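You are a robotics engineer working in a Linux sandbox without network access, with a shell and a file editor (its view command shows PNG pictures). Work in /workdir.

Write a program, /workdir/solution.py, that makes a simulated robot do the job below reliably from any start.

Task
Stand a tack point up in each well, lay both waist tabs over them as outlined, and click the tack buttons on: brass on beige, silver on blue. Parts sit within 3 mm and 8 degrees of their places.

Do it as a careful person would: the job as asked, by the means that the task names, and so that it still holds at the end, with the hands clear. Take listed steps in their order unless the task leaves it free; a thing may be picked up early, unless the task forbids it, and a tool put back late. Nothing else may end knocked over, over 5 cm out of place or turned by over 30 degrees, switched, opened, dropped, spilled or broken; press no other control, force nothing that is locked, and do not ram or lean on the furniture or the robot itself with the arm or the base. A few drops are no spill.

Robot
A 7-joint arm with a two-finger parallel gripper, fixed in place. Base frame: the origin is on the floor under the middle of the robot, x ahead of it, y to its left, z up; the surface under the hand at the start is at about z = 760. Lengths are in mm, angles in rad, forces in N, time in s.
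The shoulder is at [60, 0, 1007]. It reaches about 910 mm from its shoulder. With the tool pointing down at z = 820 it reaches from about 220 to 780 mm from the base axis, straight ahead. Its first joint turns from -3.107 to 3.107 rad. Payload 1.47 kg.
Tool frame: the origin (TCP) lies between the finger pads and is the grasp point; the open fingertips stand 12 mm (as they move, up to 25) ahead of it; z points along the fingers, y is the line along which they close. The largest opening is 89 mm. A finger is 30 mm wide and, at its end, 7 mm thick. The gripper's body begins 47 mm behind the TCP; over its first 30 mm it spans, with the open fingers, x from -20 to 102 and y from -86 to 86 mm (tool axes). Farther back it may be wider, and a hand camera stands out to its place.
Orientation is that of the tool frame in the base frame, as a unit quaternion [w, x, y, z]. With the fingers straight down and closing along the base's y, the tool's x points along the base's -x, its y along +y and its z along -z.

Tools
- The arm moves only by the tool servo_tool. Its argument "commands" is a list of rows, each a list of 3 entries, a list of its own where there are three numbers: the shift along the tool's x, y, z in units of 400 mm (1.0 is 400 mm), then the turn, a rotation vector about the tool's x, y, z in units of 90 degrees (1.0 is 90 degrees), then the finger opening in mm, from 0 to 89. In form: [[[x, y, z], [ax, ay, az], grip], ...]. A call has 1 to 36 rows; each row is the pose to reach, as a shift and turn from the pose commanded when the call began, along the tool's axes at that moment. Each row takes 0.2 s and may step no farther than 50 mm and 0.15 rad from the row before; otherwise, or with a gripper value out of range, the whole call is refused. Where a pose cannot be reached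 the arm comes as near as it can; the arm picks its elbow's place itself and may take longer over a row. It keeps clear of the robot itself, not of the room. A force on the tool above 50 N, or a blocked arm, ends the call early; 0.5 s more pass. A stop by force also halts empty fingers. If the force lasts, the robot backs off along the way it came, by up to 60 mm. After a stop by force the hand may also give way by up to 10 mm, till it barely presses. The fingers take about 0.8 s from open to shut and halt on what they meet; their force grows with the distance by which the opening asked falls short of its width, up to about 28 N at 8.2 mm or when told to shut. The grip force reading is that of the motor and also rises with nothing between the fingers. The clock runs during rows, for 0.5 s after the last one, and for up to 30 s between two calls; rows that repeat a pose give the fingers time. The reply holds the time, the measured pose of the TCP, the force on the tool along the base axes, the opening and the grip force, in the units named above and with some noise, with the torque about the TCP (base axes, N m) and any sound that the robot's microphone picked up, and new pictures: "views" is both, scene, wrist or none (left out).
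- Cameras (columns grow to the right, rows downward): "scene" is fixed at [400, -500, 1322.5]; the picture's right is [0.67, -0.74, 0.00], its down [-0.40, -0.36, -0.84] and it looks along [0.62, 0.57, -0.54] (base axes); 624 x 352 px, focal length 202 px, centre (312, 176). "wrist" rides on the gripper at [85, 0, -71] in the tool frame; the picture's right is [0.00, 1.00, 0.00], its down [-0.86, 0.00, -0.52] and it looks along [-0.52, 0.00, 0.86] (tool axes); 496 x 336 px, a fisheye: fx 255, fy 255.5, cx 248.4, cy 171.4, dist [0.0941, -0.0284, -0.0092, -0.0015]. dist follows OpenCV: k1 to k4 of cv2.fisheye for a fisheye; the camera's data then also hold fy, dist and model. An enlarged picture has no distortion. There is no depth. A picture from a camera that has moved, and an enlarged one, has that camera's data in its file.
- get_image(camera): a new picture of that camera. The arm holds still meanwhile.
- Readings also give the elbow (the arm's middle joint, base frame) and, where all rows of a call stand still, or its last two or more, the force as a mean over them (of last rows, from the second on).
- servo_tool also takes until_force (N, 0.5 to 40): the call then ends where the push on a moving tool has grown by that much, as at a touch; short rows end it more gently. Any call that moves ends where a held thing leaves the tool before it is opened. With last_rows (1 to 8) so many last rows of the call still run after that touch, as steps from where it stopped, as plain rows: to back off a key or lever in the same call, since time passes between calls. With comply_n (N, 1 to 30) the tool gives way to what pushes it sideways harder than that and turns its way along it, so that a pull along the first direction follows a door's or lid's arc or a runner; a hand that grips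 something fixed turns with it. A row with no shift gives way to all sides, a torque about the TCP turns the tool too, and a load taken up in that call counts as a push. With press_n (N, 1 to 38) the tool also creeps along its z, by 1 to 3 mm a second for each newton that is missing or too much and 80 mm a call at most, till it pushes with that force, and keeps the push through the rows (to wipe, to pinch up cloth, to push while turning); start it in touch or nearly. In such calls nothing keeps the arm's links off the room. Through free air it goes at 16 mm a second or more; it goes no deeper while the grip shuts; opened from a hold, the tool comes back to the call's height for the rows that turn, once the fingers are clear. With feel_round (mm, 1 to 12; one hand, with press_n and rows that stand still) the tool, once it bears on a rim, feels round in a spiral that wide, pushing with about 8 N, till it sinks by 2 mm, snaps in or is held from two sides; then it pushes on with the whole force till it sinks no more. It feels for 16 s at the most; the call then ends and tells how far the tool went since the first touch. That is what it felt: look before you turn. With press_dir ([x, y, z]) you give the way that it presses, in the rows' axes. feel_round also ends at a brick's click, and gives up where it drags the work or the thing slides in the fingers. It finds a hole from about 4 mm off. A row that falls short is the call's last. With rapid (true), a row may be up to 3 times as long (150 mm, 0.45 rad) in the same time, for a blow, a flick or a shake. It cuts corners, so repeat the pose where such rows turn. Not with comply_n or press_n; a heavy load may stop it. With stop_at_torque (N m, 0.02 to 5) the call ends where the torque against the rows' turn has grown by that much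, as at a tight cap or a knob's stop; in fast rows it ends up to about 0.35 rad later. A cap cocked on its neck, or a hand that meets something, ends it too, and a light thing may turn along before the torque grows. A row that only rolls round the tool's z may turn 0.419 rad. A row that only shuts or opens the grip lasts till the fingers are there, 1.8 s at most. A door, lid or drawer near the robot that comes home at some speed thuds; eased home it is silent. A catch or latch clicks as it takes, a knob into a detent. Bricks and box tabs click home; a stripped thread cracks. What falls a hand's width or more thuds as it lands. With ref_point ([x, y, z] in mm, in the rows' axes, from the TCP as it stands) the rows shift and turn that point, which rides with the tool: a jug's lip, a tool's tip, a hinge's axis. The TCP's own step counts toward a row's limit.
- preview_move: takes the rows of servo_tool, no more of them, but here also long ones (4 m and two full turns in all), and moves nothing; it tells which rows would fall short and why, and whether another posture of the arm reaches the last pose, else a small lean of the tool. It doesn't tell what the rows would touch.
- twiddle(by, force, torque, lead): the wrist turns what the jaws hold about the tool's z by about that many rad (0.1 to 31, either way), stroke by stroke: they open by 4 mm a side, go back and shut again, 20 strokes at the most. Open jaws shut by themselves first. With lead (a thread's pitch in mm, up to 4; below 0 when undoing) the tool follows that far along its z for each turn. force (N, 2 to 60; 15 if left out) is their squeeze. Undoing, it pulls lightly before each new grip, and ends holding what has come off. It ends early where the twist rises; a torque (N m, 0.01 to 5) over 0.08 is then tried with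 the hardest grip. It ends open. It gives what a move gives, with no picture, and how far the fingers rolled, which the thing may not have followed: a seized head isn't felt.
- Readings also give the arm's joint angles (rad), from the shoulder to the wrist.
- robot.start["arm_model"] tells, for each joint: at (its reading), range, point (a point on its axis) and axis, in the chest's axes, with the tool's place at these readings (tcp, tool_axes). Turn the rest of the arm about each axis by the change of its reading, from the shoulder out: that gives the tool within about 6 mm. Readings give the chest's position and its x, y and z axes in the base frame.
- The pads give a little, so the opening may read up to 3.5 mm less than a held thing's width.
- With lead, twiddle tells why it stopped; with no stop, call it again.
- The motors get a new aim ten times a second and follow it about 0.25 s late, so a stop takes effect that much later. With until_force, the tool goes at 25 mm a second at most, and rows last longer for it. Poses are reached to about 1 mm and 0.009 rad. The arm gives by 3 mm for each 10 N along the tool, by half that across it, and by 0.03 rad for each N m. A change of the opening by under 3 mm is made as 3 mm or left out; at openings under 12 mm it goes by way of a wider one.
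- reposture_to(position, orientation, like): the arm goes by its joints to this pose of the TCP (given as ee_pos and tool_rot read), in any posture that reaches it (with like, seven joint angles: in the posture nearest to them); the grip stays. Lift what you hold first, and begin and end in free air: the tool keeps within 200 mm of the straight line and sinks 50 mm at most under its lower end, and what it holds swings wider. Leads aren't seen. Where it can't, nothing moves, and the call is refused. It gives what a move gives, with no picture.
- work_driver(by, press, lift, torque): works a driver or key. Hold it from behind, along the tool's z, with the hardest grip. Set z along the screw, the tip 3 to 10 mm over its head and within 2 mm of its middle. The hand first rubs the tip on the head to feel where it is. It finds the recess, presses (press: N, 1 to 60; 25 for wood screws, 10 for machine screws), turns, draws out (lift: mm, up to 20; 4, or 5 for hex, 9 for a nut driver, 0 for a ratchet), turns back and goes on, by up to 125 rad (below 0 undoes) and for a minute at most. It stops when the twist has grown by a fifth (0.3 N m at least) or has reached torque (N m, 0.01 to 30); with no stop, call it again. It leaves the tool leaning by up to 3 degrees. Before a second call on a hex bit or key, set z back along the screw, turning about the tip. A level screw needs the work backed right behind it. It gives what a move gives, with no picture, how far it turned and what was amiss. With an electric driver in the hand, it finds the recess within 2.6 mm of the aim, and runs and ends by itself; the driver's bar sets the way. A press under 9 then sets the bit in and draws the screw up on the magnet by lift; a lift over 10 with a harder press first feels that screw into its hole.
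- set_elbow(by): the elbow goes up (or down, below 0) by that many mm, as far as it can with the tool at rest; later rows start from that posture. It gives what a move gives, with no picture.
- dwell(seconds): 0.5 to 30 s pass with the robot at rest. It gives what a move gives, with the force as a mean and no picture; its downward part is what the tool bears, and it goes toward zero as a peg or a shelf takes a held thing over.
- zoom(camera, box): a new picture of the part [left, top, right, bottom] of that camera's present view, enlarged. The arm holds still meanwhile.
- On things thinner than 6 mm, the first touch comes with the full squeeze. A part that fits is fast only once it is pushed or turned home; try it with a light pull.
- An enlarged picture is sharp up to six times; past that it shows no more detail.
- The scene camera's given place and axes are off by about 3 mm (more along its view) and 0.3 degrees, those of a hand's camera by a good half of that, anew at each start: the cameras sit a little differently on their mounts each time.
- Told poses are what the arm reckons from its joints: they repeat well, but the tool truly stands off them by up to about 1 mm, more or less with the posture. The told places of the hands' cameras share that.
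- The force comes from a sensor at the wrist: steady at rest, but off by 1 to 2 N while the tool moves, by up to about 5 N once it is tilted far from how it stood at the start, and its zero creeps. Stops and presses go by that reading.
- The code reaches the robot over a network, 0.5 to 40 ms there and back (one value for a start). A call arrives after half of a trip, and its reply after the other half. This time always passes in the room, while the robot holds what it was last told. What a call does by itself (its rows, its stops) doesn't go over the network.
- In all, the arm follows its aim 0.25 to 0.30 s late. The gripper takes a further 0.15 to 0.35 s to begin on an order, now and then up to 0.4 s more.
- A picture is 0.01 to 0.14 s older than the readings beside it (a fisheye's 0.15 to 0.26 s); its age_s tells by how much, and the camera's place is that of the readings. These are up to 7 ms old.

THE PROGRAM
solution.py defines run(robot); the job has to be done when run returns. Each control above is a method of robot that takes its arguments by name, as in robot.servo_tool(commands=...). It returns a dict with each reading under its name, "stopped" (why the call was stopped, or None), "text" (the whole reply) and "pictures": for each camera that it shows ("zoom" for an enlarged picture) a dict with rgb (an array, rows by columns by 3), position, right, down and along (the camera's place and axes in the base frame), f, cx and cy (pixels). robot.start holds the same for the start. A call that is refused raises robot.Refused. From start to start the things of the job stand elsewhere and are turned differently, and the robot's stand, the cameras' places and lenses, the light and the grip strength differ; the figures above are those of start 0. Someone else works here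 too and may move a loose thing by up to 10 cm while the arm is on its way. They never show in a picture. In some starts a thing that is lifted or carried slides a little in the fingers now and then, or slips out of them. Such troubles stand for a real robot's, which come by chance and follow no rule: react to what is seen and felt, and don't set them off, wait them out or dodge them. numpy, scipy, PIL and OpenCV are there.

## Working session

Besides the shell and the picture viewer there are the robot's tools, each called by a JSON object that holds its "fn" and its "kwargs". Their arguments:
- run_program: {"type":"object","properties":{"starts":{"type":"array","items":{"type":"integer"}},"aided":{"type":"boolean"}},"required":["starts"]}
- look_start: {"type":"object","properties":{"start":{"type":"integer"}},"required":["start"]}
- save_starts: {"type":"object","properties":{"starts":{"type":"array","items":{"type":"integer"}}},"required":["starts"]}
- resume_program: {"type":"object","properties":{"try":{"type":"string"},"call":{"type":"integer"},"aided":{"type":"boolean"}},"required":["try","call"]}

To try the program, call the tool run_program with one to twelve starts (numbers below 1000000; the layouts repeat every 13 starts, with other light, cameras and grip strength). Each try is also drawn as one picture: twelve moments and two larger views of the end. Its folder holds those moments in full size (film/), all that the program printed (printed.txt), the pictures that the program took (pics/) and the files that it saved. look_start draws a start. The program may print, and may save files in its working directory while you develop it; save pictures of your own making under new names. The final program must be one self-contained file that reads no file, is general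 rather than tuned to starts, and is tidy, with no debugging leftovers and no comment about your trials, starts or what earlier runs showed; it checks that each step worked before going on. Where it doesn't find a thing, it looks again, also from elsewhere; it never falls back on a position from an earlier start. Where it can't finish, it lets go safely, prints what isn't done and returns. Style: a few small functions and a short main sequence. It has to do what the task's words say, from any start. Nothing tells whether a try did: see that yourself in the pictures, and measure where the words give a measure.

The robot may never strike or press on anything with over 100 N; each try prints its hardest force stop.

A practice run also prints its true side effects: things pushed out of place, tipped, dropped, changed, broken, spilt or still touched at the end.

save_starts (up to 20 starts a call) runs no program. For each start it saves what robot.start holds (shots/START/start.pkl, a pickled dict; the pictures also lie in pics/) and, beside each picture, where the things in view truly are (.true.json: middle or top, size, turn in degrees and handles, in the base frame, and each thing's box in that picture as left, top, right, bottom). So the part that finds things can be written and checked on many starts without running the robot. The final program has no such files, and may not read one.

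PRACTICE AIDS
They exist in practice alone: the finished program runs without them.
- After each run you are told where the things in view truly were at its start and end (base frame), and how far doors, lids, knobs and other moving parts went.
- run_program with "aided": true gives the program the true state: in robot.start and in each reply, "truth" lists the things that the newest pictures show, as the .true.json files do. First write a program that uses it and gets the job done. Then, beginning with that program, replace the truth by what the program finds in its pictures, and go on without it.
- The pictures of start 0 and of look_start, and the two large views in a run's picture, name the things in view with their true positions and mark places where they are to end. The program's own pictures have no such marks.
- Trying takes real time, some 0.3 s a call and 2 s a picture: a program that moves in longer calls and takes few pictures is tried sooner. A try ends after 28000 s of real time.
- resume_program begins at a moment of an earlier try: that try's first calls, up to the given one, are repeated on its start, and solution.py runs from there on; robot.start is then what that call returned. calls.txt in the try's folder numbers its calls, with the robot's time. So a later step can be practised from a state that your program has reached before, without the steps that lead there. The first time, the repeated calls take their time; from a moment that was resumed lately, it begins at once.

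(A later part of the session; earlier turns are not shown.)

```bash
cd /workdir && cat src/h_bench.py src/i_plan.py
```

```text
# ---------------------------------------------------------------- finding things on the table

class Bench:
    """What is known of the work place."""

    def __init__(self, arm):
        self.arm, self.jig = arm, None
        self.sightings, self.surveys = [], 0  # where loose parts may lie
        self.refuted, self.misses = [], []    # places that held no part; places and attitudes of failed grasps
        self.hold = None                      # on the thing in the fingers
        self.between_pads = 0.0               # the tool's y at which the camera sees a held tack
        self.clicked = {}                     # for each well whose button is on, how many pops had been heard by then

    def at(self, x, y, z=0.0):
        """A point given in the jig's axes."""
        return self.jig[:3] + turn(self.jig[3] * UP) @ [x, y, z]

    def distance(self, points):
        """How far points are from the jig's middle, seen from above."""
        return np.linalg.norm((points - self.jig[:3])[..., :2], axis=-1)

    def gap(self, points):
        """How far points are outside the jig's body, seen from above."""
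        local = (points - self.jig[:3]) @ turn(self.jig[3] * UP)
        return np.linalg.norm(np.maximum(np.abs(local[..., :2]) - JIG_HALF, 0), axis=-1)

    def wells(self):
        return [self.at(x, y) for x, y in product(WELLS, ROWS.values())]

    def missed_at(self, place):
        """The attitudes of the grasps that failed there."""
        return [R for spot, R in self.misses if any_within([spot], place, 10)]


def jig_stayed(bench):
    """Fits the jig in the present view and tells whether it is clearly still there."""
    known = bench.jig
    pic = bench.arm.look(JIG.at(known), 12)
    score, pose = match_flat(JIG, pic, known[:3], known[3] + np.linspace(-0.04, 0.04, 7), 9, 0.6)
    quality, pose = refine(JIG, pose, [pic], (1, 0.6, 0.6), free=[0, 1, 3])
    log("jig", round(score, 2), round(quality, 2), pose[:2] - known[:2], np.degrees(pose[3] - known[3]).round(2))
    log("jigpic", keep(known))
    stayed = score > 0.3 and quality > 0.4 and any_within([known[:3]], pose[:3], 4) and abs(pose[3] - known[3]) < 0.04
    bench.jig = pose if stayed else known
    return stayed


def jig_moved(bench):
    """Finds the jig anew from above and tells whether it has been moved."""
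    arm, known = bench.arm, bench.jig
    arm.face(known[:3], 400, pitch=0.3)
    score, pose = match_flat(JIG, arm.look(known[:3], 220), known[:3], known[3] + np.arange(-1, 1, 0.04), 130, 1.3)
    log("jig anew", score, pose)
    pose = np.r_[(pose if score > 0.55 else spot_jig(arm))[:4], 0, 0]
    pic = arm.look(JIG.at(pose), 20)
    _, pose = match_flat(JIG, pic, np.r_[pose[:2], known[2]], pose[3] + np.linspace(-0.05, 0.05, 9), 10, 0.6)
    _, bench.jig = refine(JIG, pose, [pic], (1, 0.6, 0.6), free=[0, 1, 3])
    return np.linalg.norm(JIG.at(bench.jig) - JIG.at(known), axis=1).max() > 2


def survey(bench):
    """Scans the table round the jig for parts, each time from a little elsewhere."""
    arm, change = bench.arm, bench.surveys % 3
    axes = turn(bearing(bench.jig[:3] - SHOULDER) * UP)
    middle, size = np.r_[bench.jig[:2], TABLE + 7] + 25 * change * heading(2.4 * bench.surveys), 62 + 12 * change
    corners = np.array(list(product((-size, size), (-size, size), [0]))) @ axes.T
    bench.sightings, bench.surveys = [], bench.surveys + 1
    arm.move(grip=89)
    arm.face(middle, 480)
    for i, j in ((-1, 0), (-1, -1), (1, -1), (1, 0), (1, 1), (-1, 1)):
        centre = middle + axes @ [120 * i, 240 * j, 0]
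        if arm.face(centre, 480, pitch=0.4):
            for tile in centre + corners:
                bench.sightings += sightings(arm.look(tile + corners, 18), tile, size + 4, axes)
    log("survey", len(bench.sightings))


def views(bench, point, half):
    """Pictures of the point from up to three sides, the last from above. The hand keeps to the jig's side."""
    arm = bench.arm
    side = np.copysign(1, np.cross(point - SHOULDER, point - bench.jig[:3])[2])
    slant = 0.5 if np.linalg.norm((point - SHOULDER)[:2]) > 580 else -0.5
    arm.move(grip=89)
    return [arm.look(point, half) for pitch, tip in ((slant, 0), (0, -0.55 * side), (0, 0))
            if arm.face(point, 290 if bench.distance(point) < 130 else 350, STRAIGHT_DOWN + pitch, tip=tip)]


def settled(bench, part):
    """The part on the exact level of the table or the button board, if it lies about there."""
    levels = bench.jig[2] - JIG_HEIGHT + np.array([0, BOARD_HEIGHT])
    change = min(levels - foot_of(part.kind.model, part.pose), key=abs)
    return part._replace(pose=part.pose + [0, 0, change, 0, 0]) if abs(change) <= 3 and bench.gap(part.pose[:3]) > 0 else part


def examine(bench, point):
    """The part that lies at the point or else near it, or None. What is set at other wells doesn't count."""
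    pics = views(bench, point, 45)
    part = identify(pics, point) if len(pics) > 1 else None
    for x, y in product(WELLS, ROWS.values()):
        if part and not any_within([point], bench.at(x, y), 0.01):
            radius = 12 if (x, y) in bench.clicked else 4 * (tilt_of(part.pose) < 0.3)
            part = None if any_within([part.pose[:3]], bench.at(x, y), radius) else part
    return part and settled(bench, part)


def find_part(bench, kind):
    """Examines the most promising places till one holds a part of this kind; surveys again where they don't."""
    for attempt in range(5):
        if attempt or not bench.sightings:
            survey(bench)
        if attempt == 3:
            bench.refuted = []
        for _ in range(4 + 4 * attempt):
            barred = bench.refuted + (bench.wells() if attempt < 2 else [])
            hopes = [s for s in bench.sightings if s[1] is kind and not any_within(barred, s[2], 9)]
            if not hopes:
                break
            _, _, place = max(hopes, key=lambda s: s[0] - 0.04 * len(bench.missed_at(s[2])))
            log("try", kind.name, max(s[0] for s in hopes), place[:2])
            part = examine(bench, place)
            bench.sightings = [s for s in bench.sightings if not any_within([place], s[2], 10)]
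            if part is None:
                bench.refuted.append(place)
            elif part.kind is kind:
                return part
            else:
                bench.sightings.append((1.0, part.kind, part.pose[:3]))
    raise Unfinished(f"no loose {kind.name} was found")


def tab_shows(pic, name, point):
    """Whether the picture has this tab's colour round the point."""
    return np.linalg.norm(colour_at(pic, point, 10) - TAB_COLOURS[name]) < 0.3


def find_tab(bench, name):
    """The pose of the tab of this colour."""
    arm = bench.arm
    arm.move(grip=89)
    for shift in (0, 150, -150, 60, -60):
        centre = bench.jig[:3] + shift * heading(bearing(bench.jig[:3]) + np.pi / 2)
        if arm.face(centre, 480, pitch=0.4):
            pic = arm.glance()
            found = peaks(TAB, pic, centre, [(yaw, 0, 0) for yaw in np.arange(0, 2 * np.pi, 0.05)], 330, 1.4, 0.45)
            found = [f for f in found if tab_shows(pic, name, f[1][:3])]
            log("tabs", name, *[(f[0], f[1][:2], colour_at(pic, f[1][:3], 10)) for f in found])
            for _, guess in sorted(found, key=lambda f: -f[0])[:2]:
                pose = examine_tab(bench, guess)
                if pose is not None:
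                    return pose
    raise Unfinished(f"the {name} tab was not found")


def examine_tab(bench, guess):
    """The exact pose of a tab that lies about as guessed, or None."""
    pics = views(bench, guess[:3], 100)
    if len(pics) < 2:
        return None
    attitudes = [(guess[3] + yaw, 0, 0) for yaw in np.linspace(-0.06, 0.06, 9)]
    score, pose = search(TAB, pics, guess[:3], attitudes, 10, 0.8, np.arange(TABLE + 3, TABLE + 32, 1.5) - guess[2])[0]
    quality, pose = refine(TAB, pose, pics, (3, 2, 1.5, 1, 0.6))
    log("tab", round(score, 2), round(quality, 2), pose[:3], np.degrees(pose[3:]), truth(pose[:3]))
    return pose if quality > 0.5 else None

# ---------------------------------------------------------------- choosing how to take a part

Grip = namedtuple("Grip", "height width depth")  # above the part's middle; between the pads; inside the fingertips
CAP, PIN, HEAD = Grip(1.75, 18.9, 3.6), Grip(3.0, 4.0, 4.9), Grip(-6.4, 14.0, 3.5)
Grasp = namedtuple("Grasp", "p R width release left final")  # the pitch to set it down with; its tilt then; no regrasp follows
PITCHES = (-0.21, 1.19)  # beyond these the hand's body would come down on the table
TIPS = fingertips(18)


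class Clutter:
    """The strong edges in a view from above. They stand for things that the hand should keep off."""

    def __init__(self, pic, centre, half):
        tone, valid = plan(pic, centre, half, 1.0)
        slopes = [ndimage.gaussian_filter(tone, (1.3, 1.3, 0), order=order) for order in ((0, 1, 0), (1, 0, 0))]
        self.edges = np.where(valid, np.clip(np.linalg.norm(slopes, axis=(0, 3)) / 0.08 - 0.7, 0, 1), 1)
        x, y = np.meshgrid(*[np.arange(-half, half + 1.0)] * 2)
        self.points = centre + np.dstack([x, y, 0 * x])

    def at(self, points):
        return ndimage.map_coordinates(self.edges, (points - self.points[0, 0]).T[1::-1], order=0)


def opening_for(width):
    return max(width + 12, 18)


@lru_cache
def hand_points(width):
    """Points on the fingers, open for a thing of that width, and on the rest of the hand, in the tool's axes."""
    across = np.outer((-1, 1), opening_for(width) / 2 + np.array([-4, -1, 2, 5, 8, 11])).ravel()
    fingers = product(np.linspace(-17, 17, 11), across, TIPS - np.array([0, 8, 20]))
    knuckles = product((-15, 0, 15), (-55, -45, -35, 35, 45, 55), (-5, -25))
    body = product((-20, 40, 102), (-86, -43, 0, 43, 86), (-47, -77))
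    wrist = product((-50, 50), (-40, -20, 0, 20, 40), (-100, -130, -160, -200, -250))
    return np.array([*fingers, *knuckles, *body, *wrist])


def crowding(bench, clutter, points, place):
    """How badly the hand's points, at work on the place, come near things there or lean out toward the furniture."""
    height = np.maximum(points[:, 2] - TABLE - 6, 0)
    near_things = clutter.at(points) @ (np.exp(-height / 10) + 0.15 * (height < 55)) / 35
    outward = bench.distance(points).max() - max(260, bench.distance(place) + 45)
    return near_things + (max(outward, 0) / 25) ** 2


def sag(R, opening):
    """How far the fingers' lowest corner is below the TCP."""
    return np.abs(R[2, :2]) @ [15, opening / 2 + 7] - TIPS * R[2, 2]


def attitudes_round(axis):
    """Attitudes of the hand that have this axis between the pads, each with the pitch that makes it upright."""
    level = unit(np.cross(axis, UP) + [0, 1e-6, 0])
    for spin, upright_at in product(np.arange(36) * np.pi / 18, np.arange(-36, 36) * np.pi / 36):
        y = turn(spin * axis) @ level
        R = np.c_[np.cross(axis, y), y, -axis] @ turn([0, upright_at, 0])
        if abs(y[2]) < 0.45 and PITCHES[0] <= np.arctan2(R[2, 0], -R[2, 2]) <= PITCHES[1]:
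            yield R, upright_at


def grasps(part):
    """The ways to take a part across its axis, as (effort, grasp). The effort grows with the regrasps still needed."""
    model, middle, tilt = part.kind.model, part.pose[:3], tilt_of(part.pose)
    upright = tilt < 0.13
    axis = UP if upright else axis_of(part.pose)
    grip = CAP if model is BUTTON else PIN if tilt < 1.2 else HEAD
    opening, centre = opening_for(grip.width), middle + grip.height * axis
    for (R, upright_at), x in product(attitudes_round(axis), (-11, 0, 11)):
        p = centre - R @ [x, 0, TIPS - grip.depth]
        p = p + max(foot_of(model, part.pose) + 0.8 - p[2] + sag(R, opening), 0) * UP
        on_pad = (centre - p) @ R
        if abs(on_pad[0]) > 13.5 or on_pad[2] > TIPS - 1.5 or (grip is PIN and upright_at and x * upright_at >= 0):
            continue
        release = np.clip(upright_at, *PITCHES)
        left, pitched = abs(upright_at - release), attitude(0, release)
        fall = sag(pitched, opening) + pitched[2] @ ((middle - p) @ R) - model.rise(left)
        final = upright and upright_at == 0
        regrasps = (not final) + (left > (0.6 if model is BUTTON else 0.95)) + (left > 1.8)
        lean = np.arccos(min(-R[2, 2], 1))
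        off_pad = 0.4 * (x < 11) if grip is PIN else 0.015 * abs(x)
        yield (1.5 * regrasps + 1.2 * left + 0.5 * lean + 0.2 * abs(release) + 2 * abs(R[2, 1]) + 0.15 * max(fall, 0) + off_pad,
               Grasp(p, R, grip.width, release, left, final))


def pinches(part):
    """Grasps along a leaning part's axis, by its top. They only serve to take it out of a tight place."""
    model, tilt = part.kind.model, tilt_of(part.pose)
    points, level = model(part.pose, SHOULDER, False)[0], foot_of(model, part.pose) + 9.5
    top = points[points[:, 2] > level]
    for yaw, x in product((np.pi / 2, -np.pi / 2) if np.sin(tilt) > 0.4 else (), (-11, 0, 11)):
        R = attitude(bearing(axis_of(part.pose)) + yaw)
        centre = R @ ((top @ R).min(0) + (top @ R).max(0)) / 2
        yield Grasp(np.r_[(centre - x * R[:, 0])[:2], level + TIPS], R, BUTTON.height if model is BUTTON else 3.3, 0.0, tilt, False)


def choose_grasp(bench, part):
    """The best grasp that is unlike those that failed there. The camera has to be over the part."""
    place, tried = part.pose[:3], bench.missed_at(part.pose[:3])
    clutter = Clutter(bench.arm.look(place, 110), place, 110)
    clutter.edges[np.linalg.norm(clutter.points - place, axis=2) < part.kind.model.radius + 3.5] = 0
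    clutter.edges[(bench.gap(clutter.points) == 0) & (bench.gap(place) > 0)] = 3
    options = list(grasps(part))
    options += [(min(effort for effort, _ in options) + 2, pinch) for pinch in pinches(part)]
    options = [(effort, grasp) for effort, grasp in options if reachable(grasp.p, grasp.R, 4)]
    if not options:
        raise Unfinished(f"a {part.kind.name} is out of reach")

    def cost(option):
        effort, (p, R, width, *_) = option
        repeats = sum(np.exp(-2 * np.sum((R - other) ** 2)) + (R[:, 1] @ other[:, 1]) ** 16 for other in tried)
        effort += 2.5 * (R[2, 2] > -0.6 and bench.distance(place) > 170)
        return effort + crowding(bench, clutter, p + hand_points(width) @ R.T, place) + 0.8 * repeats + 0.05 * abs(roll(p, R))

    grasp = min(options, key=cost)[1]
    log("grasp", cost(min(options, key=cost)), min(options, key=cost)[0], "w", grasp.width, "pitch", np.degrees(np.arctan2(grasp.R[2, 0], -grasp.R[2, 2])), "rel", np.degrees(grasp.release), "left", np.degrees(grasp.left), "roll", roll(grasp.p, grasp.R), (place - grasp.p) @ grasp.R)
    return grasp


def free_spot(bench):
    """A bare place on the table beside the jig, and the clutter round it."""
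    centre = np.r_[bench.jig[:2], TABLE]
    bench.arm.face(centre, 450)
    clutter = Clutter(bench.arm.look(centre, 220), centre, 200)
    room = ndimage.distance_transform_edt(clutter.edges < 0.6)
    gap = bench.gap(clutter.points)
    remote = np.abs(np.linalg.norm((clutter.points - SHOULDER)[..., :2], axis=2) - 520)
    merit = np.minimum(np.minimum(room, gap), 45) - 0.05 * remote - 100 * (gap > room + 12)
    log("spot", clutter.points[np.unravel_index(merit.argmax(), merit.shape)], room[np.unravel_index(merit.argmax(), merit.shape)])
    return clutter.points[np.unravel_index(merit.argmax(), merit.shape)], clutter
```

```bash
cd /workdir && cat src/j_handle.py src/k_steps.py src/z_main.py
```

```text
# ---------------------------------------------------------------- handling

Hold = namedtuple("Hold", "width middle axes origin")  # of the held thing, in the tool's axes; the tool's pose as it took it


def carried(p, R):
    """The place over p at which the fingers clear all that lies on the table."""
    return np.r_[p[:2], CARRY + sag(R, 20)]


def near_jig(bench, p, R):
    """The first place on the way from p to the jig's near side that is clear of the furniture and in easy reach."""
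    way = np.linspace(p, bench.jig[:3] + 90 * heading(bearing(SHOULDER - bench.jig[:3])), 50)
    way[:, 2] = max(p[2], swing_level(R))
    return next((q for q in way if bench.distance(q) < 150 and reachable(q, R, 10)), way[-1])


def approach(bench, p, R):
    """Comes to the pose from above. The hand swings only near the jig, and feels its way from there."""
    arm, over = bench.arm, carried(p, R)
    return arm.travel(near_jig(bench, over, R), R) and arm.move(over, R, until_force=8) and arm.move(p, until_force=6)


def withdraw(bench):
    """Goes up, and back toward the jig."""
    arm = bench.arm
    arm.rise(carried(*arm.aim)[2], step=15)
    arm.move(near_jig(bench, *arm.aim))


def lower(arm, p, force, beyond=3.0):
    """Goes slowly down to p, and on beyond it, till something is touched. Tells how far above p the tool stays."""
    arm.move(p - beyond * UP, step=1.0, until_force=force)
    log("  lower", arm.p - p, (arm.reply["stopped"] or "")[:60])
    return arm.p[2] - p[2]


def thread(arm, aims, catch, play, force):
    """Lowers to the first aim. Where the held thing stays on an edge, catch higher, it takes the aim that
    fits the level of that touch, and tries by play to each side. Tells how far above the aim the tool stays."""
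    p = aims[0]
    for side in ((0, 0), (0, 0), (1, 0), (-1, 0), (0, 1), (0, -1), (0, 0)):
        above = p + play * arm.aim[1][:, :2] @ side + (catch + 6) * UP
        arm.rise(above[2], step=5)
        if not arm.move(above, until_force=6) or lower(arm, np.r_[above[:2], p[2]], force) < 0.65 * catch:
            break
        p = min(aims, key=lambda aim: abs(aim[2] + catch - arm.p[2]))
    return arm.p[2] - p[2]


def holding(bench):
    """Whether the fingers are as far apart as the thing that they took is wide."""
    return bench.hold is not None and -2.5 < bench.arm.reply["opening"] - bench.hold.width < 2


def seize(bench, p, R, width, middle, axes, squeeze):
    """Goes down round a thing with this middle and these axes, and shuts the fingers unless something is in the way."""
    arm = bench.arm
    if arm.move(p + 12 * unit(UP - R[2, 1] * R[:, 1]), R, until_force=6) and lower(arm, p, 3, 0) < 2.6:
        if not arm.arrived:
            arm.move(arm.p + 0.7 * UP)
        bench.hold = Hold(width, (middle - arm.p) @ arm.R, arm.R.T @ axes, (arm.p, arm.R))
        arm.move(grip=squeeze)
        log("shut", arm.reply["opening"], arm.reply["force"])
        if not holding(bench):
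            arm.move(grip=opening_for(width))


def let_go(bench):
    bench.arm.move(grip=opening_for(bench.hold.width) + 2, hold=4)
    bench.hold = None
    withdraw(bench)


def put_back(bench):
    """Lays the held thing where it came from."""
    arm, (p, R) = bench.arm, bench.hold.origin
    log("put back", p)
    withdraw(bench)
    if holding(bench):
        approach(bench, p + 15 * UP, R)
        lower(arm, np.r_[arm.p[:2], p[2]], 3)
    let_go(bench)


def refind(arm, model, pose, span):
    """A part's match and pose in a close picture, given its level and lean."""
    pics = [arm.look(pose[:3], 16 + span)]
    guesses = [search(model, pics, pose[:3], [pose[3:]], reach, 0.3)[0][1] for reach in (1.5, span)]
    poses = [refine(model, guess, pics, (0.7, 0.4, 0.4), free=[0, 1])[1] for guess in guesses]
    return max(((agreement(model, pics, pose), pose) for pose in poses), key=lambda f: f[0])


def pick(bench, part, grasp):
    """Takes a part up, after a last close look at it. Tells whether it is in the fingers."""
    arm, bench.hold = bench.arm, None
    arm.move(grip=opening_for(grasp.width))
    if approach(bench, grasp.p + 28 * unit(UP - grasp.R[2, 1] * grasp.R[:, 1]), grasp.R):
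        score, pose = refind(arm, part.kind.model, part.pose, 6)
        log("near", score, pose[:3] - part.pose[:3], truth(pose[:3]))
        if score > 0.4:
            seize(bench, grasp.p + pose[:3] - part.pose[:3], grasp.R, grasp.width, pose[:3], turn([pose[3], pose[4], 0]), 0)
    withdraw(bench)
    log("picked", holding(bench), arm.reply["opening"])
    return holding(bench)


def set_down(bench, part, grasp, spot, clutter):
    """Puts the held part on the spot, as near to upright as the hand can pitch."""
    hand, middle = hand_points(grasp.width), spot + part.kind.model.rise(grasp.left) * UP
    poses = [(middle - R @ bench.hold.middle, R) for R in (attitude(yaw, grasp.release) for yaw in np.arange(36) * np.pi / 18)]
    poses.sort(key=lambda f: crowding(bench, clutter, f[0] + hand @ f[1].T, spot) + 0.2 * np.abs(f[1] - grasp.R).sum())
    for p, R in islice((pose for pose in poses if reachable(*pose)), 0, 18, 3):
        if approach(bench, p + 15 * UP, R) and lower(bench.arm, p, 2.5) < 8 or not holding(bench):
            log("set down", bench.arm.p - p, "roll", roll(p, R), bench.arm.reply["opening"], truth(middle))
            return let_go(bench)
        withdraw(bench)
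    put_back(bench)


def fetch(bench, kind, part=None):
    """Ends with a part of this kind upright in the fingers. One that lies tilted or far off is first stood up nearby."""
    for _ in range(20):
        part = part if part and part.kind is kind else find_part(bench, kind)
        place, grasp = part.pose[:3], choose_grasp(bench, part)
        spot, clutter = (None, None) if grasp.final else free_spot(bench)
        if pick(bench, part, grasp):
            if grasp.final:
                return
            set_down(bench, part, grasp, spot, clutter)
            part = examine(bench, spot + 7 * UP)
        else:
            bench.misses.append((place, grasp.R))
            part = examine(bench, place)
            if part and len(bench.missed_at(place)) % 3 == 0:
                bench.sightings.append((0.6, part.kind, part.pose[:3]))
                part = None
    raise Unfinished(f"a {kind.name} could not be taken up")

# ---------------------------------------------------------------- tacks

def over_jig(bench, x, y, yaws=(np.pi / 2, -np.pi / 2)):
    """Brings the hand over a place on the jig, and makes sure that the jig is still there."""
    doubt = True
    for _ in range(5):
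        point = bench.at(x, y)
        R = min((attitude(bench.jig[3] + yaw) for yaw in yaws), key=lambda R: abs(roll(point, R)))
        if bench.arm.travel(carried(point, R), R) and (not doubt or jig_stayed(bench)):
            return
        doubt = jig_moved(bench)
    raise Unfinished("the hand could not be brought over the jig")


def upright_near(arm, model, point, radius, least):
    """The middle of an upright part within that radius of the point and on its level, or None."""
    score, pose = refind(arm, model, np.r_[point, 0, 0], radius + 2)
    log("upright", model.height, model.front, score, pose[:3] - point, truth(point), keep(model.height, model.front, point))
    return pose[:3] if score > least and np.linalg.norm(pose[:3] - point) < radius else None


def seen_in_hand(bench, model, least):
    """Where the held part's middle may be in the tool's axes: as deep as it was taken, or slid down the pads.
    Empty unless it shows upright."""
    arm, middle = bench.arm, bench.hold.middle
    seen = upright_near(arm, model, arm.p + arm.R @ middle, 5, least)
    if seen is None:
        return []
    eye, seen = (np.array([arm.seen["position"], seen]) - arm.p) @ arm.R
    slid = eye + (seen - eye) * (middle[0] - eye[0]) / (seen[0] - eye[0])
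    log("in hand", middle, seen, slid)
    return [seen, slid] if slid[2] > seen[2] + 1 else [seen]


def tack_seat(bench, x, y):
    return bench.at(x, y, TACK.height / 2 - WELL_DEPTH)


def tack_stands(bench, x, y):
    """Whether a close look shows a tack upright in this well."""
    middle = upright_near(bench.arm, TACK, tack_seat(bench, x, y), 1.8, 0.65)
    if middle is None:
        return False
    _, pose = search(TACK, [bench.arm.seen], middle, [a for a in leanings(TACK, 21) if np.linalg.norm(a) < 0.35], 2, 0.3)[0]
    log("lean", np.degrees(tilt_of(refine(TACK, pose, [bench.arm.seen], (0.7, 0.4, 0.4), free=[0, 1, 3, 4])[1])))
    return tilt_of(refine(TACK, pose, [bench.arm.seen], (0.7, 0.4, 0.4), free=[0, 1, 3, 4])[1]) < 0.19


def put_tack(bench, x, y):
    """Lets the held tack down into this well."""
    arm, (along, _, depth) = bench.arm, bench.hold.middle
    middles = (along > 8 and seen_in_hand(bench, HELD_TACK, 0.6)) or [(along, bench.between_pads, depth)]
    bench.between_pads = middles[0][1]
    return thread(arm, [tack_seat(bench, x, y) - arm.aim[1] @ middle for middle in middles], WELL_DEPTH, 0.9, 3) < WELL_DEPTH + 3


def stand_tack(bench, x, y, disturbed=False):
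    """Sees to it that a tack stands in this well."""
    for attempt in range(8):
        over_jig(bench, x, y)
        if tack_stands(bench, x, y):
            return
        seat = tack_seat(bench, x, y)
        part = examine(bench, seat) if attempt or disturbed else None
        if part and part.kind is COPPER and tilt_of(part.pose) < 0.12 and np.linalg.norm(part.pose[:3] - seat) < 1.6:
            return
        fetch(bench, COPPER, part)
        over_jig(bench, x, y)
        (let_go if holding(bench) and put_tack(bench, x, y) else put_back)(bench)
    raise Unfinished("a tack would not stand in its well")


# ---------------------------------------------------------------- tabs

def take_tab(bench, pose):
    """Takes the tab that lies at about this pose by its edges. Tells whether it is in the fingers."""
    arm, bench.hold = bench.arm, None
    flip = min((0, np.pi), key=lambda f: max(abs(roll(at[:3], attitude(at[3] + f))) for at in (pose, bench.jig)))

    def grasp(lift):
        axes = Flat.axes(pose)
        return pose[:3] + axes @ [-3.5, 0, fingertips(TAB_WIDTH) - TAB_HEIGHT - 1.5 + lift], axes @ attitude(flip)

    arm.move(grip=opening_for(TAB_WIDTH) + 2)
    if approach(bench, *grasp(45)):
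        pic = arm.look(TAB.at(pose), 10)
        score, pose = search(TAB, [pic], pose[:3], [pose[3:] + [yaw, 0, 0] for yaw in np.linspace(-0.04, 0.04, 5)], 7, 0.6)[0]
        _, pose = refine(TAB, pose, [pic], (1.5, 1, 0.6), free=[0, 1, 3])
        log("tab near", score, pose[:3], np.degrees(pose[3:]), truth(pose[:3] - 2 * UP))
        if score > 0.5:
            seize(bench, *grasp(0), TAB_WIDTH, pose[:3], Flat.axes(pose), TAB_WIDTH - 8.5)
    withdraw(bench)
    return holding(bench)


def refit_tab(arm, hold):
    """The hold on the tab as the camera sees it now."""
    axes = arm.R @ hold.axes
    pose = np.r_[arm.p + arm.R @ hold.middle, bearing(axes[:, 0]), np.cross(UP, axes[:, 2])[:2]]
    pic = arm.look(TAB.at(pose), 8)
    log("tab guess", keep(pose))
    quality, pose = refine(TAB, pose, [pic], (4, 3, 2, 1.5, 1, 0.6))
    seen = hold._replace(middle=(pose[:3] - arm.p) @ arm.R, axes=arm.R.T @ Flat.axes(pose))
    log("tab in hand", quality, hold.middle, seen.middle, np.degrees(Rotation.from_matrix(seen.axes @ hold.axes.T).as_rotvec()), truth(pose[:3] - 2 * UP, arm.R))
    return seen if quality > 0.4 else hold


def put_tab(bench, y):
    """Threads the held tab onto the tacks of this row, if they all stand. Tells whether it got down."""
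    arm = bench.arm
    over_jig(bench, 0, -y, [0 if bench.hold.axes[0, 0] < 0 else np.pi])
    tacks = [upright_near(arm, TACK, tack_seat(bench, x, y), 2.5, 0.57) for x in WELLS]
    if not holding(bench) or any(tack is None for tack in tacks):
        return False
    hold = refit_tab(arm, bench.hold)
    offset = np.mean([tack - tack_seat(bench, x, y) for x, tack in zip(WELLS, tacks)], axis=0)
    R = Flat.axes(bench.jig) @ hold.axes.T
    p = bench.at(0, y, TAB_HEIGHT) + offset - R @ hold.middle
    return approach(bench, p + 35 * UP, R) and thread(arm, [p], TACK.height - WELL_DEPTH, 1.5, 4) < 8


def point_through(bench, name, x, radius):
    """Where the tack in this well stands out of the tab, at the tab's top, or None."""
    arm, up = bench.arm, POINT.height / 2 * UP
    middle = upright_near(arm, POINT, bench.at(x, ROWS[name], TAB_HEIGHT) + up, radius, 0.5)
    log("colours", colour_at(arm.seen, bench.at(x, ROWS[name], TAB_HEIGHT), 10), middle is not None and colour_at(arm.seen, middle, 1.5))
    return middle - up if middle is not None and tab_shows(arm.seen, name, middle - up) else None


def lay_tab(bench, name):
    """Lays the tab over the tacks of its row, till all three show through it."""
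    home = None
    for _ in range(6):
        if not take_tab(bench, find_tab(bench, name)):
            continue
        home = home or bench.hold.origin
        bench.hold = bench.hold._replace(origin=home)
        if put_tab(bench, ROWS[name]):
            let_go(bench)
            if all(point_through(bench, name, x, 3) is not None for x in WELLS):
                return
        elif holding(bench):
            put_back(bench)
            for x in WELLS:
                stand_tack(bench, x, ROWS[name], disturbed=True)
    raise Unfinished(f"the {name} tab would not go over its tacks")


# ---------------------------------------------------------------- buttons

def button_seat(bench, name, x):
    """The middle of a button that is home."""
    return bench.at(x, ROWS[name], TAB_HEIGHT + BUTTON.height / 2)


def put_button(bench, name, x, least):
    """Lets the held button down onto the tack in this well, if it shows upright. Tells whether it got down."""
    arm, point = bench.arm, point_through(bench, name, x, 5)
    seat = button_seat(bench, name, x) if point is None else point + BUTTON.height / 2 * UP
    aims = [seat - arm.aim[1] @ middle for middle in seen_in_hand(bench, BUTTON, least)]
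    return bool(aims) and thread(arm, aims, POINT.height, 1.8, 6) < 5.5


def press_home(bench, seat):
    """Presses on a button's cap with the shut fingers, harder and harder, till it clicks. Tells whether it is home."""
    arm, heard = bench.arm, bench.arm.clicks
    p = seat + (BUTTON.height / 2 + fingertips(0)) * UP
    arm.move(grip=0)
    if arm.move(p + 8 * UP, until_force=6) and abs(lower(arm, p, 3)) < 3:
        for force in (15, 22, 30, 38, 38):
            if arm.clicks == heard:
                arm.move(hold=12, press_n=force, comply_n=3)
                log("press", force, arm.reply["force"], arm.p - p, arm.clicks - heard, arm.reply["stopped"])
    home = arm.clicks > heard or -2.5 < arm.p[2] - p[2] < -0.2
    arm.move(arm.p + 40 * UP, step=4)
    withdraw(bench)
    return home


def click_button(bench, kind, name, x):
    """Sees to it that a button is clicked onto the tack in this well."""
    arm, well = bench.arm, (x, ROWS[name])
    for attempt in range(9):
        over_jig(bench, *well)
        seat = button_seat(bench, name, x)
        middle = upright_near(arm, BUTTON, seat + UP / 2, 2.8, 0.6)
        part = examine(bench, seat) if middle is None and (attempt or well in bench.clicked) else None
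        if part and part.kind.model is BUTTON and np.linalg.norm(part.pose[:3] - seat) < (10 if well in bench.clicked else 3):
            middle = part.pose[:3]
            over_jig(bench, *well)
        if middle is None:
            bench.clicked.pop(well, None)
            fetch(bench, kind, part)
            over_jig(bench, *well)
            (let_go if holding(bench) and put_button(bench, name, x, 0.66 - 0.06 * attempt) else put_back)(bench)
        elif bench.clicked.get(well) == arm.pops or press_home(bench, np.r_[middle[:2], seat[2]]):
            bench.clicked[well] = arm.pops
            return
        else:
            bench.clicked.pop(well, None)
    raise Unfinished(f"a {kind.name} would not click on")


def run(robot):
    spy(robot)
    bench = Bench(Arm(robot))
    log("start", DEV.update(arm=bench.arm))
    tacks = [(f"tack {n + 1} of the {name} row", stand_tack, (x, y)) for name, y in ROWS.items() for n, x in enumerate(WELLS)]
    tabs = [(f"the {name} tab", lay_tab, (name,)) for name in ROWS]
    buttons = [(f"{kind.name} {n + 1}", click_button, (kind, name, x))
               for name, kind in (("beige", BRASS), ("blue", SILVER)) for n, x in enumerate(WELLS)]
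    steps = tacks + tabs + buttons + [(f"the last check of {label}", *rest) for label, *rest in buttons]
    try:
        bench.jig = calibrate(bench.arm)
        while steps:
            _, step, arguments = steps[0]
            log("=====", steps[0][0])
            step(bench, *arguments)
            steps.pop(0)
    except (Unfinished, robot.Refused) as trouble:
        print(f"Stopped: {trouble}. Not done: {', '.join(label for label, _, _ in steps)}.")
        if bench.hold:
            put_back(bench)
    bench.arm.rise(CARRY + 100)
    log("end")
```

```bash
cd /workdir && cat xcommon.py exp15.py exp13.py vis.py picsat.py summ.sh show.sh; ls runs | tail -20
```

```text
import pickle, time
np.set_printoptions(suppress=True, precision=2, linewidth=250)
DEV = dict(truth=[], calls=0, t=0, file=None, t0=time.time())
def spy(robot):
    DEV['file'] = open('log.txt', 'w'); DEV['model'] = robot.start.get('arm_model') or MODEL; DEV['q'] = robot.start.get('joint angles')
    for name in ('servo_tool', 'reposture_to', 'zoom', 'get_image', 'dwell'):
        def wrapf(f, name):
            def g(**kw):
                try:
                    r = f(**kw)
                except robot.Refused as e:
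                    log('  REFUSED', name, str(e)[9:40], np.array(DEV['q'] or []), DEV['arm'].p.round(), np.round(kw.get('position', [])), np.array(kw.get('orientation', [])).round(3).tolist(), np.round(kw.get('like', [0])[-1], 2)); raise
                DEV['calls'] += 1
                if r.get('joint angles'):
                    if name == 'reposture_to' and 'like' not in kw: log('  ANYPOSTURE', np.array(r['joint angles']))
                    if name == 'reposture_to' and DEV['q']: path_check(DEV['q'], r['joint angles'])
                    DEV['q'] = r['joint angles']
                if r.get('truth'): DEV['truth'] = r['truth']
                DEV['t'] = r.get('t', DEV['t'])
                if r.get('stopped') and not (kw.get('until_force', 99) < 6.5 and len(kw['commands']) > 8): log('  stopped', name, str(r['stopped'])[:110], r.get('force'))
                for l in r['text'].splitlines():
                    if l.startswith('heard'): log('  ', l)
                return r
            return g
        setattr(robot, name, wrapf(getattr(robot, name), name))
def log(*a):
    def f(x):
        if isinstance(x, (float, np.floating)): return '%.2f' % x
        if isinstance(x, tuple): return '(' + ' '.join(f(y) for y in x) + ')'
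        return str(x)
    if DEV['file']: print('%4d %4.0f' % (DEV['calls'], DEV['t']), *[f(x) for x in a], file=DEV['file'], flush=True)
def truth(P, R=np.eye(3)):
    T = [t for t in DEV['truth'] if 'tack' in t['name'] or 'tab' in t['name']]
    if not T: return ''
    t = min(T, key=lambda t: np.linalg.norm(np.array(t['centre']) - P)); d = np.array(t['centre']) - P
    return 'T:%s %s tilt %s%s' % (t['name'].split()[0], ((d + 0.0) @ R).round(1), t['tilt'], ' yaw %s' % t['yaw'] if 'tab' in t['name'] else '') if np.linalg.norm(d) < 25 else 'T:none'
def keep(*data):
    import os
    DEV['kept'] = n = DEV.get('kept', 0) + 1
    pic = dict(DEV['arm'].seen); pic['rgb'] = cv2.imencode('.jpg', pic['rgb'], [cv2.IMWRITE_JPEG_QUALITY, 95, cv2.IMWRITE_JPEG_SAMPLING_FACTOR, cv2.IMWRITE_JPEG_SAMPLING_FACTOR_444])[1]
    with open('kept.pkl', 'ab') as f: pickle.dump(dict(n=n, call=DEV['calls'], pic=pic, data=data, p=DEV['arm'].p, R=DEV['arm'].R, truth=DEV['truth']), f)
    return '#%d' % n
def fk_points(q, pts):
    M = DEV['model']; T = np.eye(4)
    for a, c, ax, v in zip(M['at'], M['point'], M['axis'], q):
        Rj = turn(unit(np.array(ax, float)) * (v - a)); J = np.eye(4); J[:3, :3] = Rj; J[:3, 3] = c - Rj @ c; T = T @ J
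    P = np.array(M['tcp']) + pts @ np.array(M['tool_axes'])
    return P @ T[:3, :3].T + T[:3, 3] + [0, 0, 1007]
def path_check(q0, q1):
    pts = np.vstack([hand_points(8)[::3], [[0, 0, 25], [120, 0, -71]]])
    z = [fk_points(np.array(q0) * (1 - s) + np.array(q1) * s, pts)[:, 2].min() for s in np.linspace(0, 1, 15)]
    if min(z) < 815: log('  LOWPATH', round(min(z)), round(z[0]), round(z[-1]), np.array(q0), np.array(q1))
MODEL = {'at': [0.58154, -0.10786, -0.01693, 2.06996, -0.00262, 1.17984, -2.5775], 'point': [[60.0, 0.0, 0.0], [60.0, 0.0, 0.0], [33.6, -17.3, 291.3], [77.7, 10.6, 296.9], [370.1, 195.9, 238.0], [370.1, 195.9, 238.0], [434.3, 236.6, 141.0]], 'axis': [[0.0, 0.0, 1.0], [-0.5493, 0.8356, 0.0], [-0.09, -0.0591, 0.9942], [-0.5351, 0.8448, 0.0018], [0.7806, 0.4953, -0.3813], [-0.536, 0.8442, -0.0006], [0.0002, -0.0006, -1.0]], 'tcp': [434.3, 236.5, -8.8], 'tool_axes': [[-1.0, -0.0016, -0.0002], [-0.0016, 1.0, -0.0006], [0.0002, -0.0006, -1.0]]}

# dev harness: lets the held thing fall at random on its way
_travel = Arm.travel
def _dropping(self, p, R):
    bench = DEV.get('bench')
    if bench and holding(bench) and self.p[2] < 870 and p[2] < 870 and DEV.get('dropped_hold') is not bench.hold.origin and np.linalg.norm(p - self.p) > 30:
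        kind = 'tab' if bench.hold.width > 30 else 'btn' if bench.hold.width > 15 else 'tack'
        DEV['dropped_hold'] = bench.hold.origin
        if DEV['left'][kind] and DEV['rng'].random() < dict(tab=.7, btn=.45, tack=.4)[kind]:
            DEV['left'][kind] -= 1
            share = DEV['rng'].uniform(.3, 1.15); q = self.p + min(share, 1) * (p - self.p); grip = self.grip
            swing = Rotation.from_matrix(self.R.T @ R).as_rotvec()
            _travel(self, q, self.R @ turn(min(share, 1) * swing))
            self.move(q + (share < 1) * 25 * unit(p - q + 1e-3), grip=bench.hold.width + 10, step=8)
            self.move(grip=grip)
            log('INJECTED', kind, round(share, 2), q)
    return _travel(self, p, R)
Arm.travel = _dropping
_init = Bench.__init__
def _binit(self, arm):
    _init(self, arm); DEV['bench'] = self; DEV['rng'] = np.random.default_rng(int(time.time())); DEV['left'] = dict(tab=2, btn=3, tack=2)
Bench.__init__ = _binit

def run(robot):
    r = robot.dwell(seconds=0.5); r['pictures'] = robot.get_image(camera='wrist')['pictures']
    robot.start = r; spy(robot)
    bench = Bench(Arm(robot)); arm = bench.arm; DEV.update(arm=arm)
    bench.jig = calibrate(arm)
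    bench.sightings = [(1, COPPER, np.array([484, 557, 767.]))]
    try: stand_tack(bench, WELLS[2], ROWS['blue'])
    except Unfinished as e: print(e)
import glob as _g
log=lambda *a: None
truth=lambda *a: ""
for _f in sorted(_g.glob('/workdir/src/[a-y]_*.py')): exec(compile(open(_f).read(),_f,'exec'))
import pickle, json, glob, time, sys
from dev import dataset, load, save, rect
from mont import mont
np.set_printoptions(suppress=True,precision=2,linewidth=170)
def overlay(model,pose,pic,half=16,size=240,col=(0,255,0)):
    P=pose[:3]; u,v=project(pic,P); k=half*pic['f']/((P-pic['position'])@pic['along']); s=k/(size/2)
    im=cv2.warpAffine(pic['rgb'],np.array([[s,0,u-k],[0,s,v-k]]),(size,size),flags=cv2.INTER_CUBIC|cv2.WARP_INVERSE_MAP)[:,:,::-1].copy()
    if model is not None:
        p,t,seen=model(pose,pic['position'])
        for q in (project(pic,p[seen])-[u-k,v-k])/s:
            x,y=int(round(q[0])),int(round(q[1]))
            if 0<=x<size and 0<=y<size: im[y,x]=col
    return im
keep=lambda *a: ''
def kept(run):
    out={}
    with open(glob.glob(f'/workdir/runs/{run}*/kept.pkl')[0] if '_' not in run else f'/workdir/runs/{run}/kept.pkl','rb') as f:
        while True:
            try: k=pickle.load(f)
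            except EOFError: return out
            k['pic']['rgb']=cv2.imdecode(k['pic']['rgb'],1); out[k['n']]=k
# picsat.py run x y z [max] -> v/a.png : the run's zoom pictures centred near that point
from vis import *
run=sys.argv[1]; P=np.array(list(map(float,sys.argv[2:5]))); n=int(sys.argv[5]) if len(sys.argv)>5 else 6; skip=int(sys.argv[6]) if len(sys.argv)>6 else 0
ims=[]
for f in sorted(glob.glob(f'runs/{run}/pics/*_zoom.json'),key=lambda f:int(f.split('/')[-1].split('_')[0])):
    c={k:np.array(v) for k,v in json.load(open(f)).items()}
    d=P-c['position']
    if np.linalg.norm(np.cross(d,c['along']))<12:
        if skip: skip-=1; continue
        im=cv2.resize(cv2.imread(f[:-4]+'png'),(400,400)); cv2.putText(im,f.split('/')[-1][:4],(4,16),0,.5,(0,255,0)); ims.append(im)
        if len(ims)==n: break
while len(ims)%3: ims.append(ims[0]*0)
cv2.imwrite('v/a.png',np.vstack([np.hstack(ims[i:i+3]) for i in range(0,len(ims),3)]))
#!/bin/sh
# summ.sh run : unusual events only
for d in runs/$1*; do echo "== $d  $(tail -1 $d/log.txt)"; grep -E "INJECTED|REFUSED|ANYPOSTURE|LOWPATH|heard: (pop|thud|crack)|put back|anew|picked False|left the tool|set down|survey" $d/log.txt | sed 's/  */ /g; s/\[ /[/g' | awk '{k=$3; if(k=="heard:")k=$4; if(k=="stopped")k="slip"; s[k]=s[k]" "$1} END{for(k in s) print "  ",k":",s[k]}'; done
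#!/bin/sh
# show.sh run from to
awk -v a=$2 -v b=$3 '$1>=a && $1<=b' runs/$1/log.txt | grep -v "jigpic\|tab guess\|  lag\|colours" | sed 's/stopped in row [0-9]*: the force on the tool changed.*/TOUCH/; s/; the commanded pose is now the measured one//; s/  */ /g; s/\[ /[/g' | cut -c1-150
019_start33
019_start35
019_start37
019_start38
020_start41
020_start45
020_start47
020_start50
021_start47
022_start50
023_start40
023_start43
023_start44
023_start46
023_start48
023_start49
024_start52
024_start53
024_start56
024_start62
```

```bash
cd /workdir && for s in 52 53 56 62; do echo == $s; n=$(grep -n "INJECTED tab" runs/024_start$s/log.txt | head -1 | cut -d: -f1); tail -n +$n runs/024_start$s/log.txt | grep -E "INJECTED|tabs|  tab |[0-9] tab " | head -7 | sed 's/  */ /g; s/\[ /[/g' | cut -c1-260; done; grep -h "shut 3" runs/023*/log.txt | awk '{printf "%s ", $4}'; ls runs/024_start52 ; ls runs/024_start52/pics | tail -4; cat runs/024_start52/pics/$(ls runs/024_start52/pics | grep json | tail -1)
```

```text
== 52
 908 1471 INJECTED tab 0.90 [376.62 561.09 855.02]
 920 1483 tabs beige (0.50 [350.5 499.7] [0.19 0.19]) (0.77 [340.7 510.9] [0.21 0.19]) (0.71 [384.1 551.5] [0.29 0.36])
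 930 1498 tab 0.64 0.42 [340.85 507.19 776.53] [314.43 5.42 -5.6 ] T:copper [-8.8 8.8 0.5] tilt 0
 940 1511 tab 0.53 0.43 [385.46 551.3 782.32] [321.97 7.57 -5.81] T:beige [0.5 -1.3 0.7] tilt 28 yaw -38.0
 943 1515 tabs beige (0.80 [340.32 510.51] [0.16 0.15]) (0.46 [410.32 530.11] [0.27 0.33]) (0.72 [386.52 549.71] [0.26 0.33])
 953 1531 tab 0.62 0.37 [342.47 509.43 774.62] [314.56 -1.99 2.26] T:copper [-10.5 6.6 2.4] tilt 0
 963 1543 tab 0.53 0.43 [385.43 551.11 783.47] [321.93 7.88 -6.68] T:beige [0.6 -1.1 -0.5] tilt 28 yaw -38.0
== 53
 418 604 INJECTED tab 0.33 [284.01 558.46 855. ]
 430 616 tabs beige (0.53 [330.88 458.6 ] [0.16 0.18]) (0.82 [319.68 469.8 ] [0.19 0.2 ]) (0.49 [284.68 556.6 ] [0.24 0.36]) (0.89 [294.48 560.8 ] [0.24 0.36])
 440 631 tab 0.86 0.53 [295.9 559.39 777.7 ] [19.78 0.52 0.35] T:beige [0.1 0.6 -2.7] tilt 0 yaw 20.0
 446 638 tab near 0.97 [296.28 559.55 777.7 ] [19.75 0.52 0.35] T:beige [-0.3 0.5 -0.7] tilt 0 yaw 20.0
 458 652 tab guess #50
 458 652 tab in hand 0.60 [3.22 0.21 18.69] [2.47 -0.59 20.9 ] [-1.26 -0.05 0.1 ] T:beige [0.3 0.7 -0.3] tilt 1 yaw -47.0
 479 684 tabs blue (0.73 [186.62 630.95] [-0.44 -0.29])
== 56
 555 865 INJECTED tab 0.46 [161.47 585.27 854.89]
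 567 878 tabs beige (0.47 [198.51 490.86] [0.06 0.09]) (0.83 [187.31 500.66] [0.06 0.1 ]) (0.81 [171.91 586.06] [0.18 0.26])
 577 891 tab 0.59 0.45 [189.77 501.32 776.05] [314.78 -6.78 6.84] T:copper [-9.8 5.7 1. ] tilt 0
 587 904 tab 0.48 0.40 [172.57 584.2 782.31] [5.74 -4.3 -5.66] T:beige [1.4 -1.2 -0.3] tilt 18 yaw 6.0
 590 907 tabs beige (0.53 [198.09 491.19] [0.1 0.12]) (0.83 [188.29 500.99] [0.09 0.12]) (0.71 [172.89 583.59] [0.18 0.26])
 600 922 tab 0.62 0.46 [190.24 501.06 776.33] [314.74 -6.78 7.02] T:copper [-10.2 5.9 0.7] tilt 0
 610 934 tab 0.49 0.40 [172.44 584.12 782.04] [5.74 -5.17 -6.05] T:beige [1.6 -1.1 -0. ] tilt 18 yaw 6.0
== 62
 743 1160 INJECTED tab 0.46 [350.9 474.27 854.95]
 755 1172 tabs beige (0.88 [361.02 470.74] [0.11 0.28]) (0.52 [349.82 472.14] [0.11 0.27])
 765 1186 tab 0.57 0.50 [361.34 470.36 779.73] [358.02 -3.12 -3.93] T:beige [0.7 0.6 0.3] tilt 9 yaw -2.0
 771 1195 tab near 0.91 [361.62 470.57 779.73] [358.04 -3.12 -3.93] T:beige [0.4 0.4 2.3] tilt 9 yaw -2.0
 781 1211 tabs beige (0.89 [359.62 470.74] [0.11 0.27]) (0.53 [349.82 472.14] [0.11 0.27])
 791 1224 tab 0.57 0.51 [361.47 470.42 779.72] [357.92 -4.29 -3.83] T:beige [0.5 0.6 0.3] tilt 9 yaw -2.0
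 797 1232 tab near 0.93 [361.71 470.48 779.72] [358.01 -4.29 -3.83] T:beige [0.3 0.5 2.3] tilt 9 yaw -2.0
36.00 36.00 36.00 36.00 3.90 3.90 3.90 3.90 3.90 3.90 3.90 3.90 36.10 36.10 36.00 36.00 36.00 36.00 36.00 36.10 36.10 calls.txt
film
film.png
kept.pkl
log.txt
pics
printed.txt
solution.py
995_zoom.json
995_zoom.png
999_zoom.json
999_zoom.png
{"position": [310.0, 425.2, 1049.4], "right": [0.861, -0.5086, -0.0013], "down": [-0.4482, -0.7576, -0.4744], "along": [0.2402, 0.4091, -0.8803], "f": 736.7, "cx": 250.6, "cy": 250.6, "age_s": 0.208}
```

```bash
cd /workdir && cat dev.py | head -40; grep -n "cal \[" runs/024*/log.txt | sed 's/  */ /g'
```

```text
import numpy as np, cv2, pickle, json, glob
from base import *
def load(f):
    c=json.load(open(f[:-4]+'.json'))
    for k in ('position','right','down','along','dist'):
        if k in c: c[k]=np.array(c[k])
    c['rgb']=cv2.imread(f)[:,:,::-1].copy(); return c
def rect(pic, c, yaw, w, h, s):
    xs=np.arange(-w/2,w/2,s); ys=np.arange(h/2,-h/2,-s)
    X,Y=np.meshgrid(xs,ys); co,si=np.cos(yaw),np.sin(yaw)
    P=np.stack([c[0]+co*X-si*Y,c[1]+si*X+co*Y,np.full_like(X,c[2])],-1)
    uv=project(pic,P).astype(np.float32)
    return cv2.remap(pic['rgb'],uv[...,0],uv[...,1],cv2.INTER_CUBIC)
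def save(f,im): cv2.imwrite(f,np.ascontiguousarray(im[:,:,::-1]))
def dataset(run):
    log,things=pickle.load(open(f'{run}/log.pkl','rb'))
    zs=sorted(glob.glob(f'{run}/pics/*zoom.png')); ws=sorted(glob.glob(f'{run}/pics/*wrist.png')); k=0
    for l in log:
        if l['tag']=='wide': f=ws[1]
        else: f=zs[k]; k+=1
        l['file']=f; l['pic']['rgb']=cv2.imread(f)[:,:,::-1].copy()
    assert k==len(zs),(k,len(zs))
    return log,things
runs/024_start52/log.txt:2: 24 43 cal [-0.33 1.7 -0.64] [-0.11 0.06 0.05] [365.88 531.9 773.34 5.49] 0.11 773.34
runs/024_start53/log.txt:2: 24 41 cal [ 0.01 -0.88 0.2 ] [-0.1 -0.07 0.01] [346.13 490.63 773.45 5.46] 0.13 773.44
runs/024_start56/log.txt:2: 27 46 cal [-0.05 -1.47 0.05] [0.17 0.02 0.23] [191.69 546.09 773.14 5.49] 0.07 773.14
runs/024_start62/log.txt:2: 24 42 cal [ 0.68 -0.93 -1.36] [0.02 0.03 0.08] [405.67 429.87 773.17 5.46] 0.13 773.14
```

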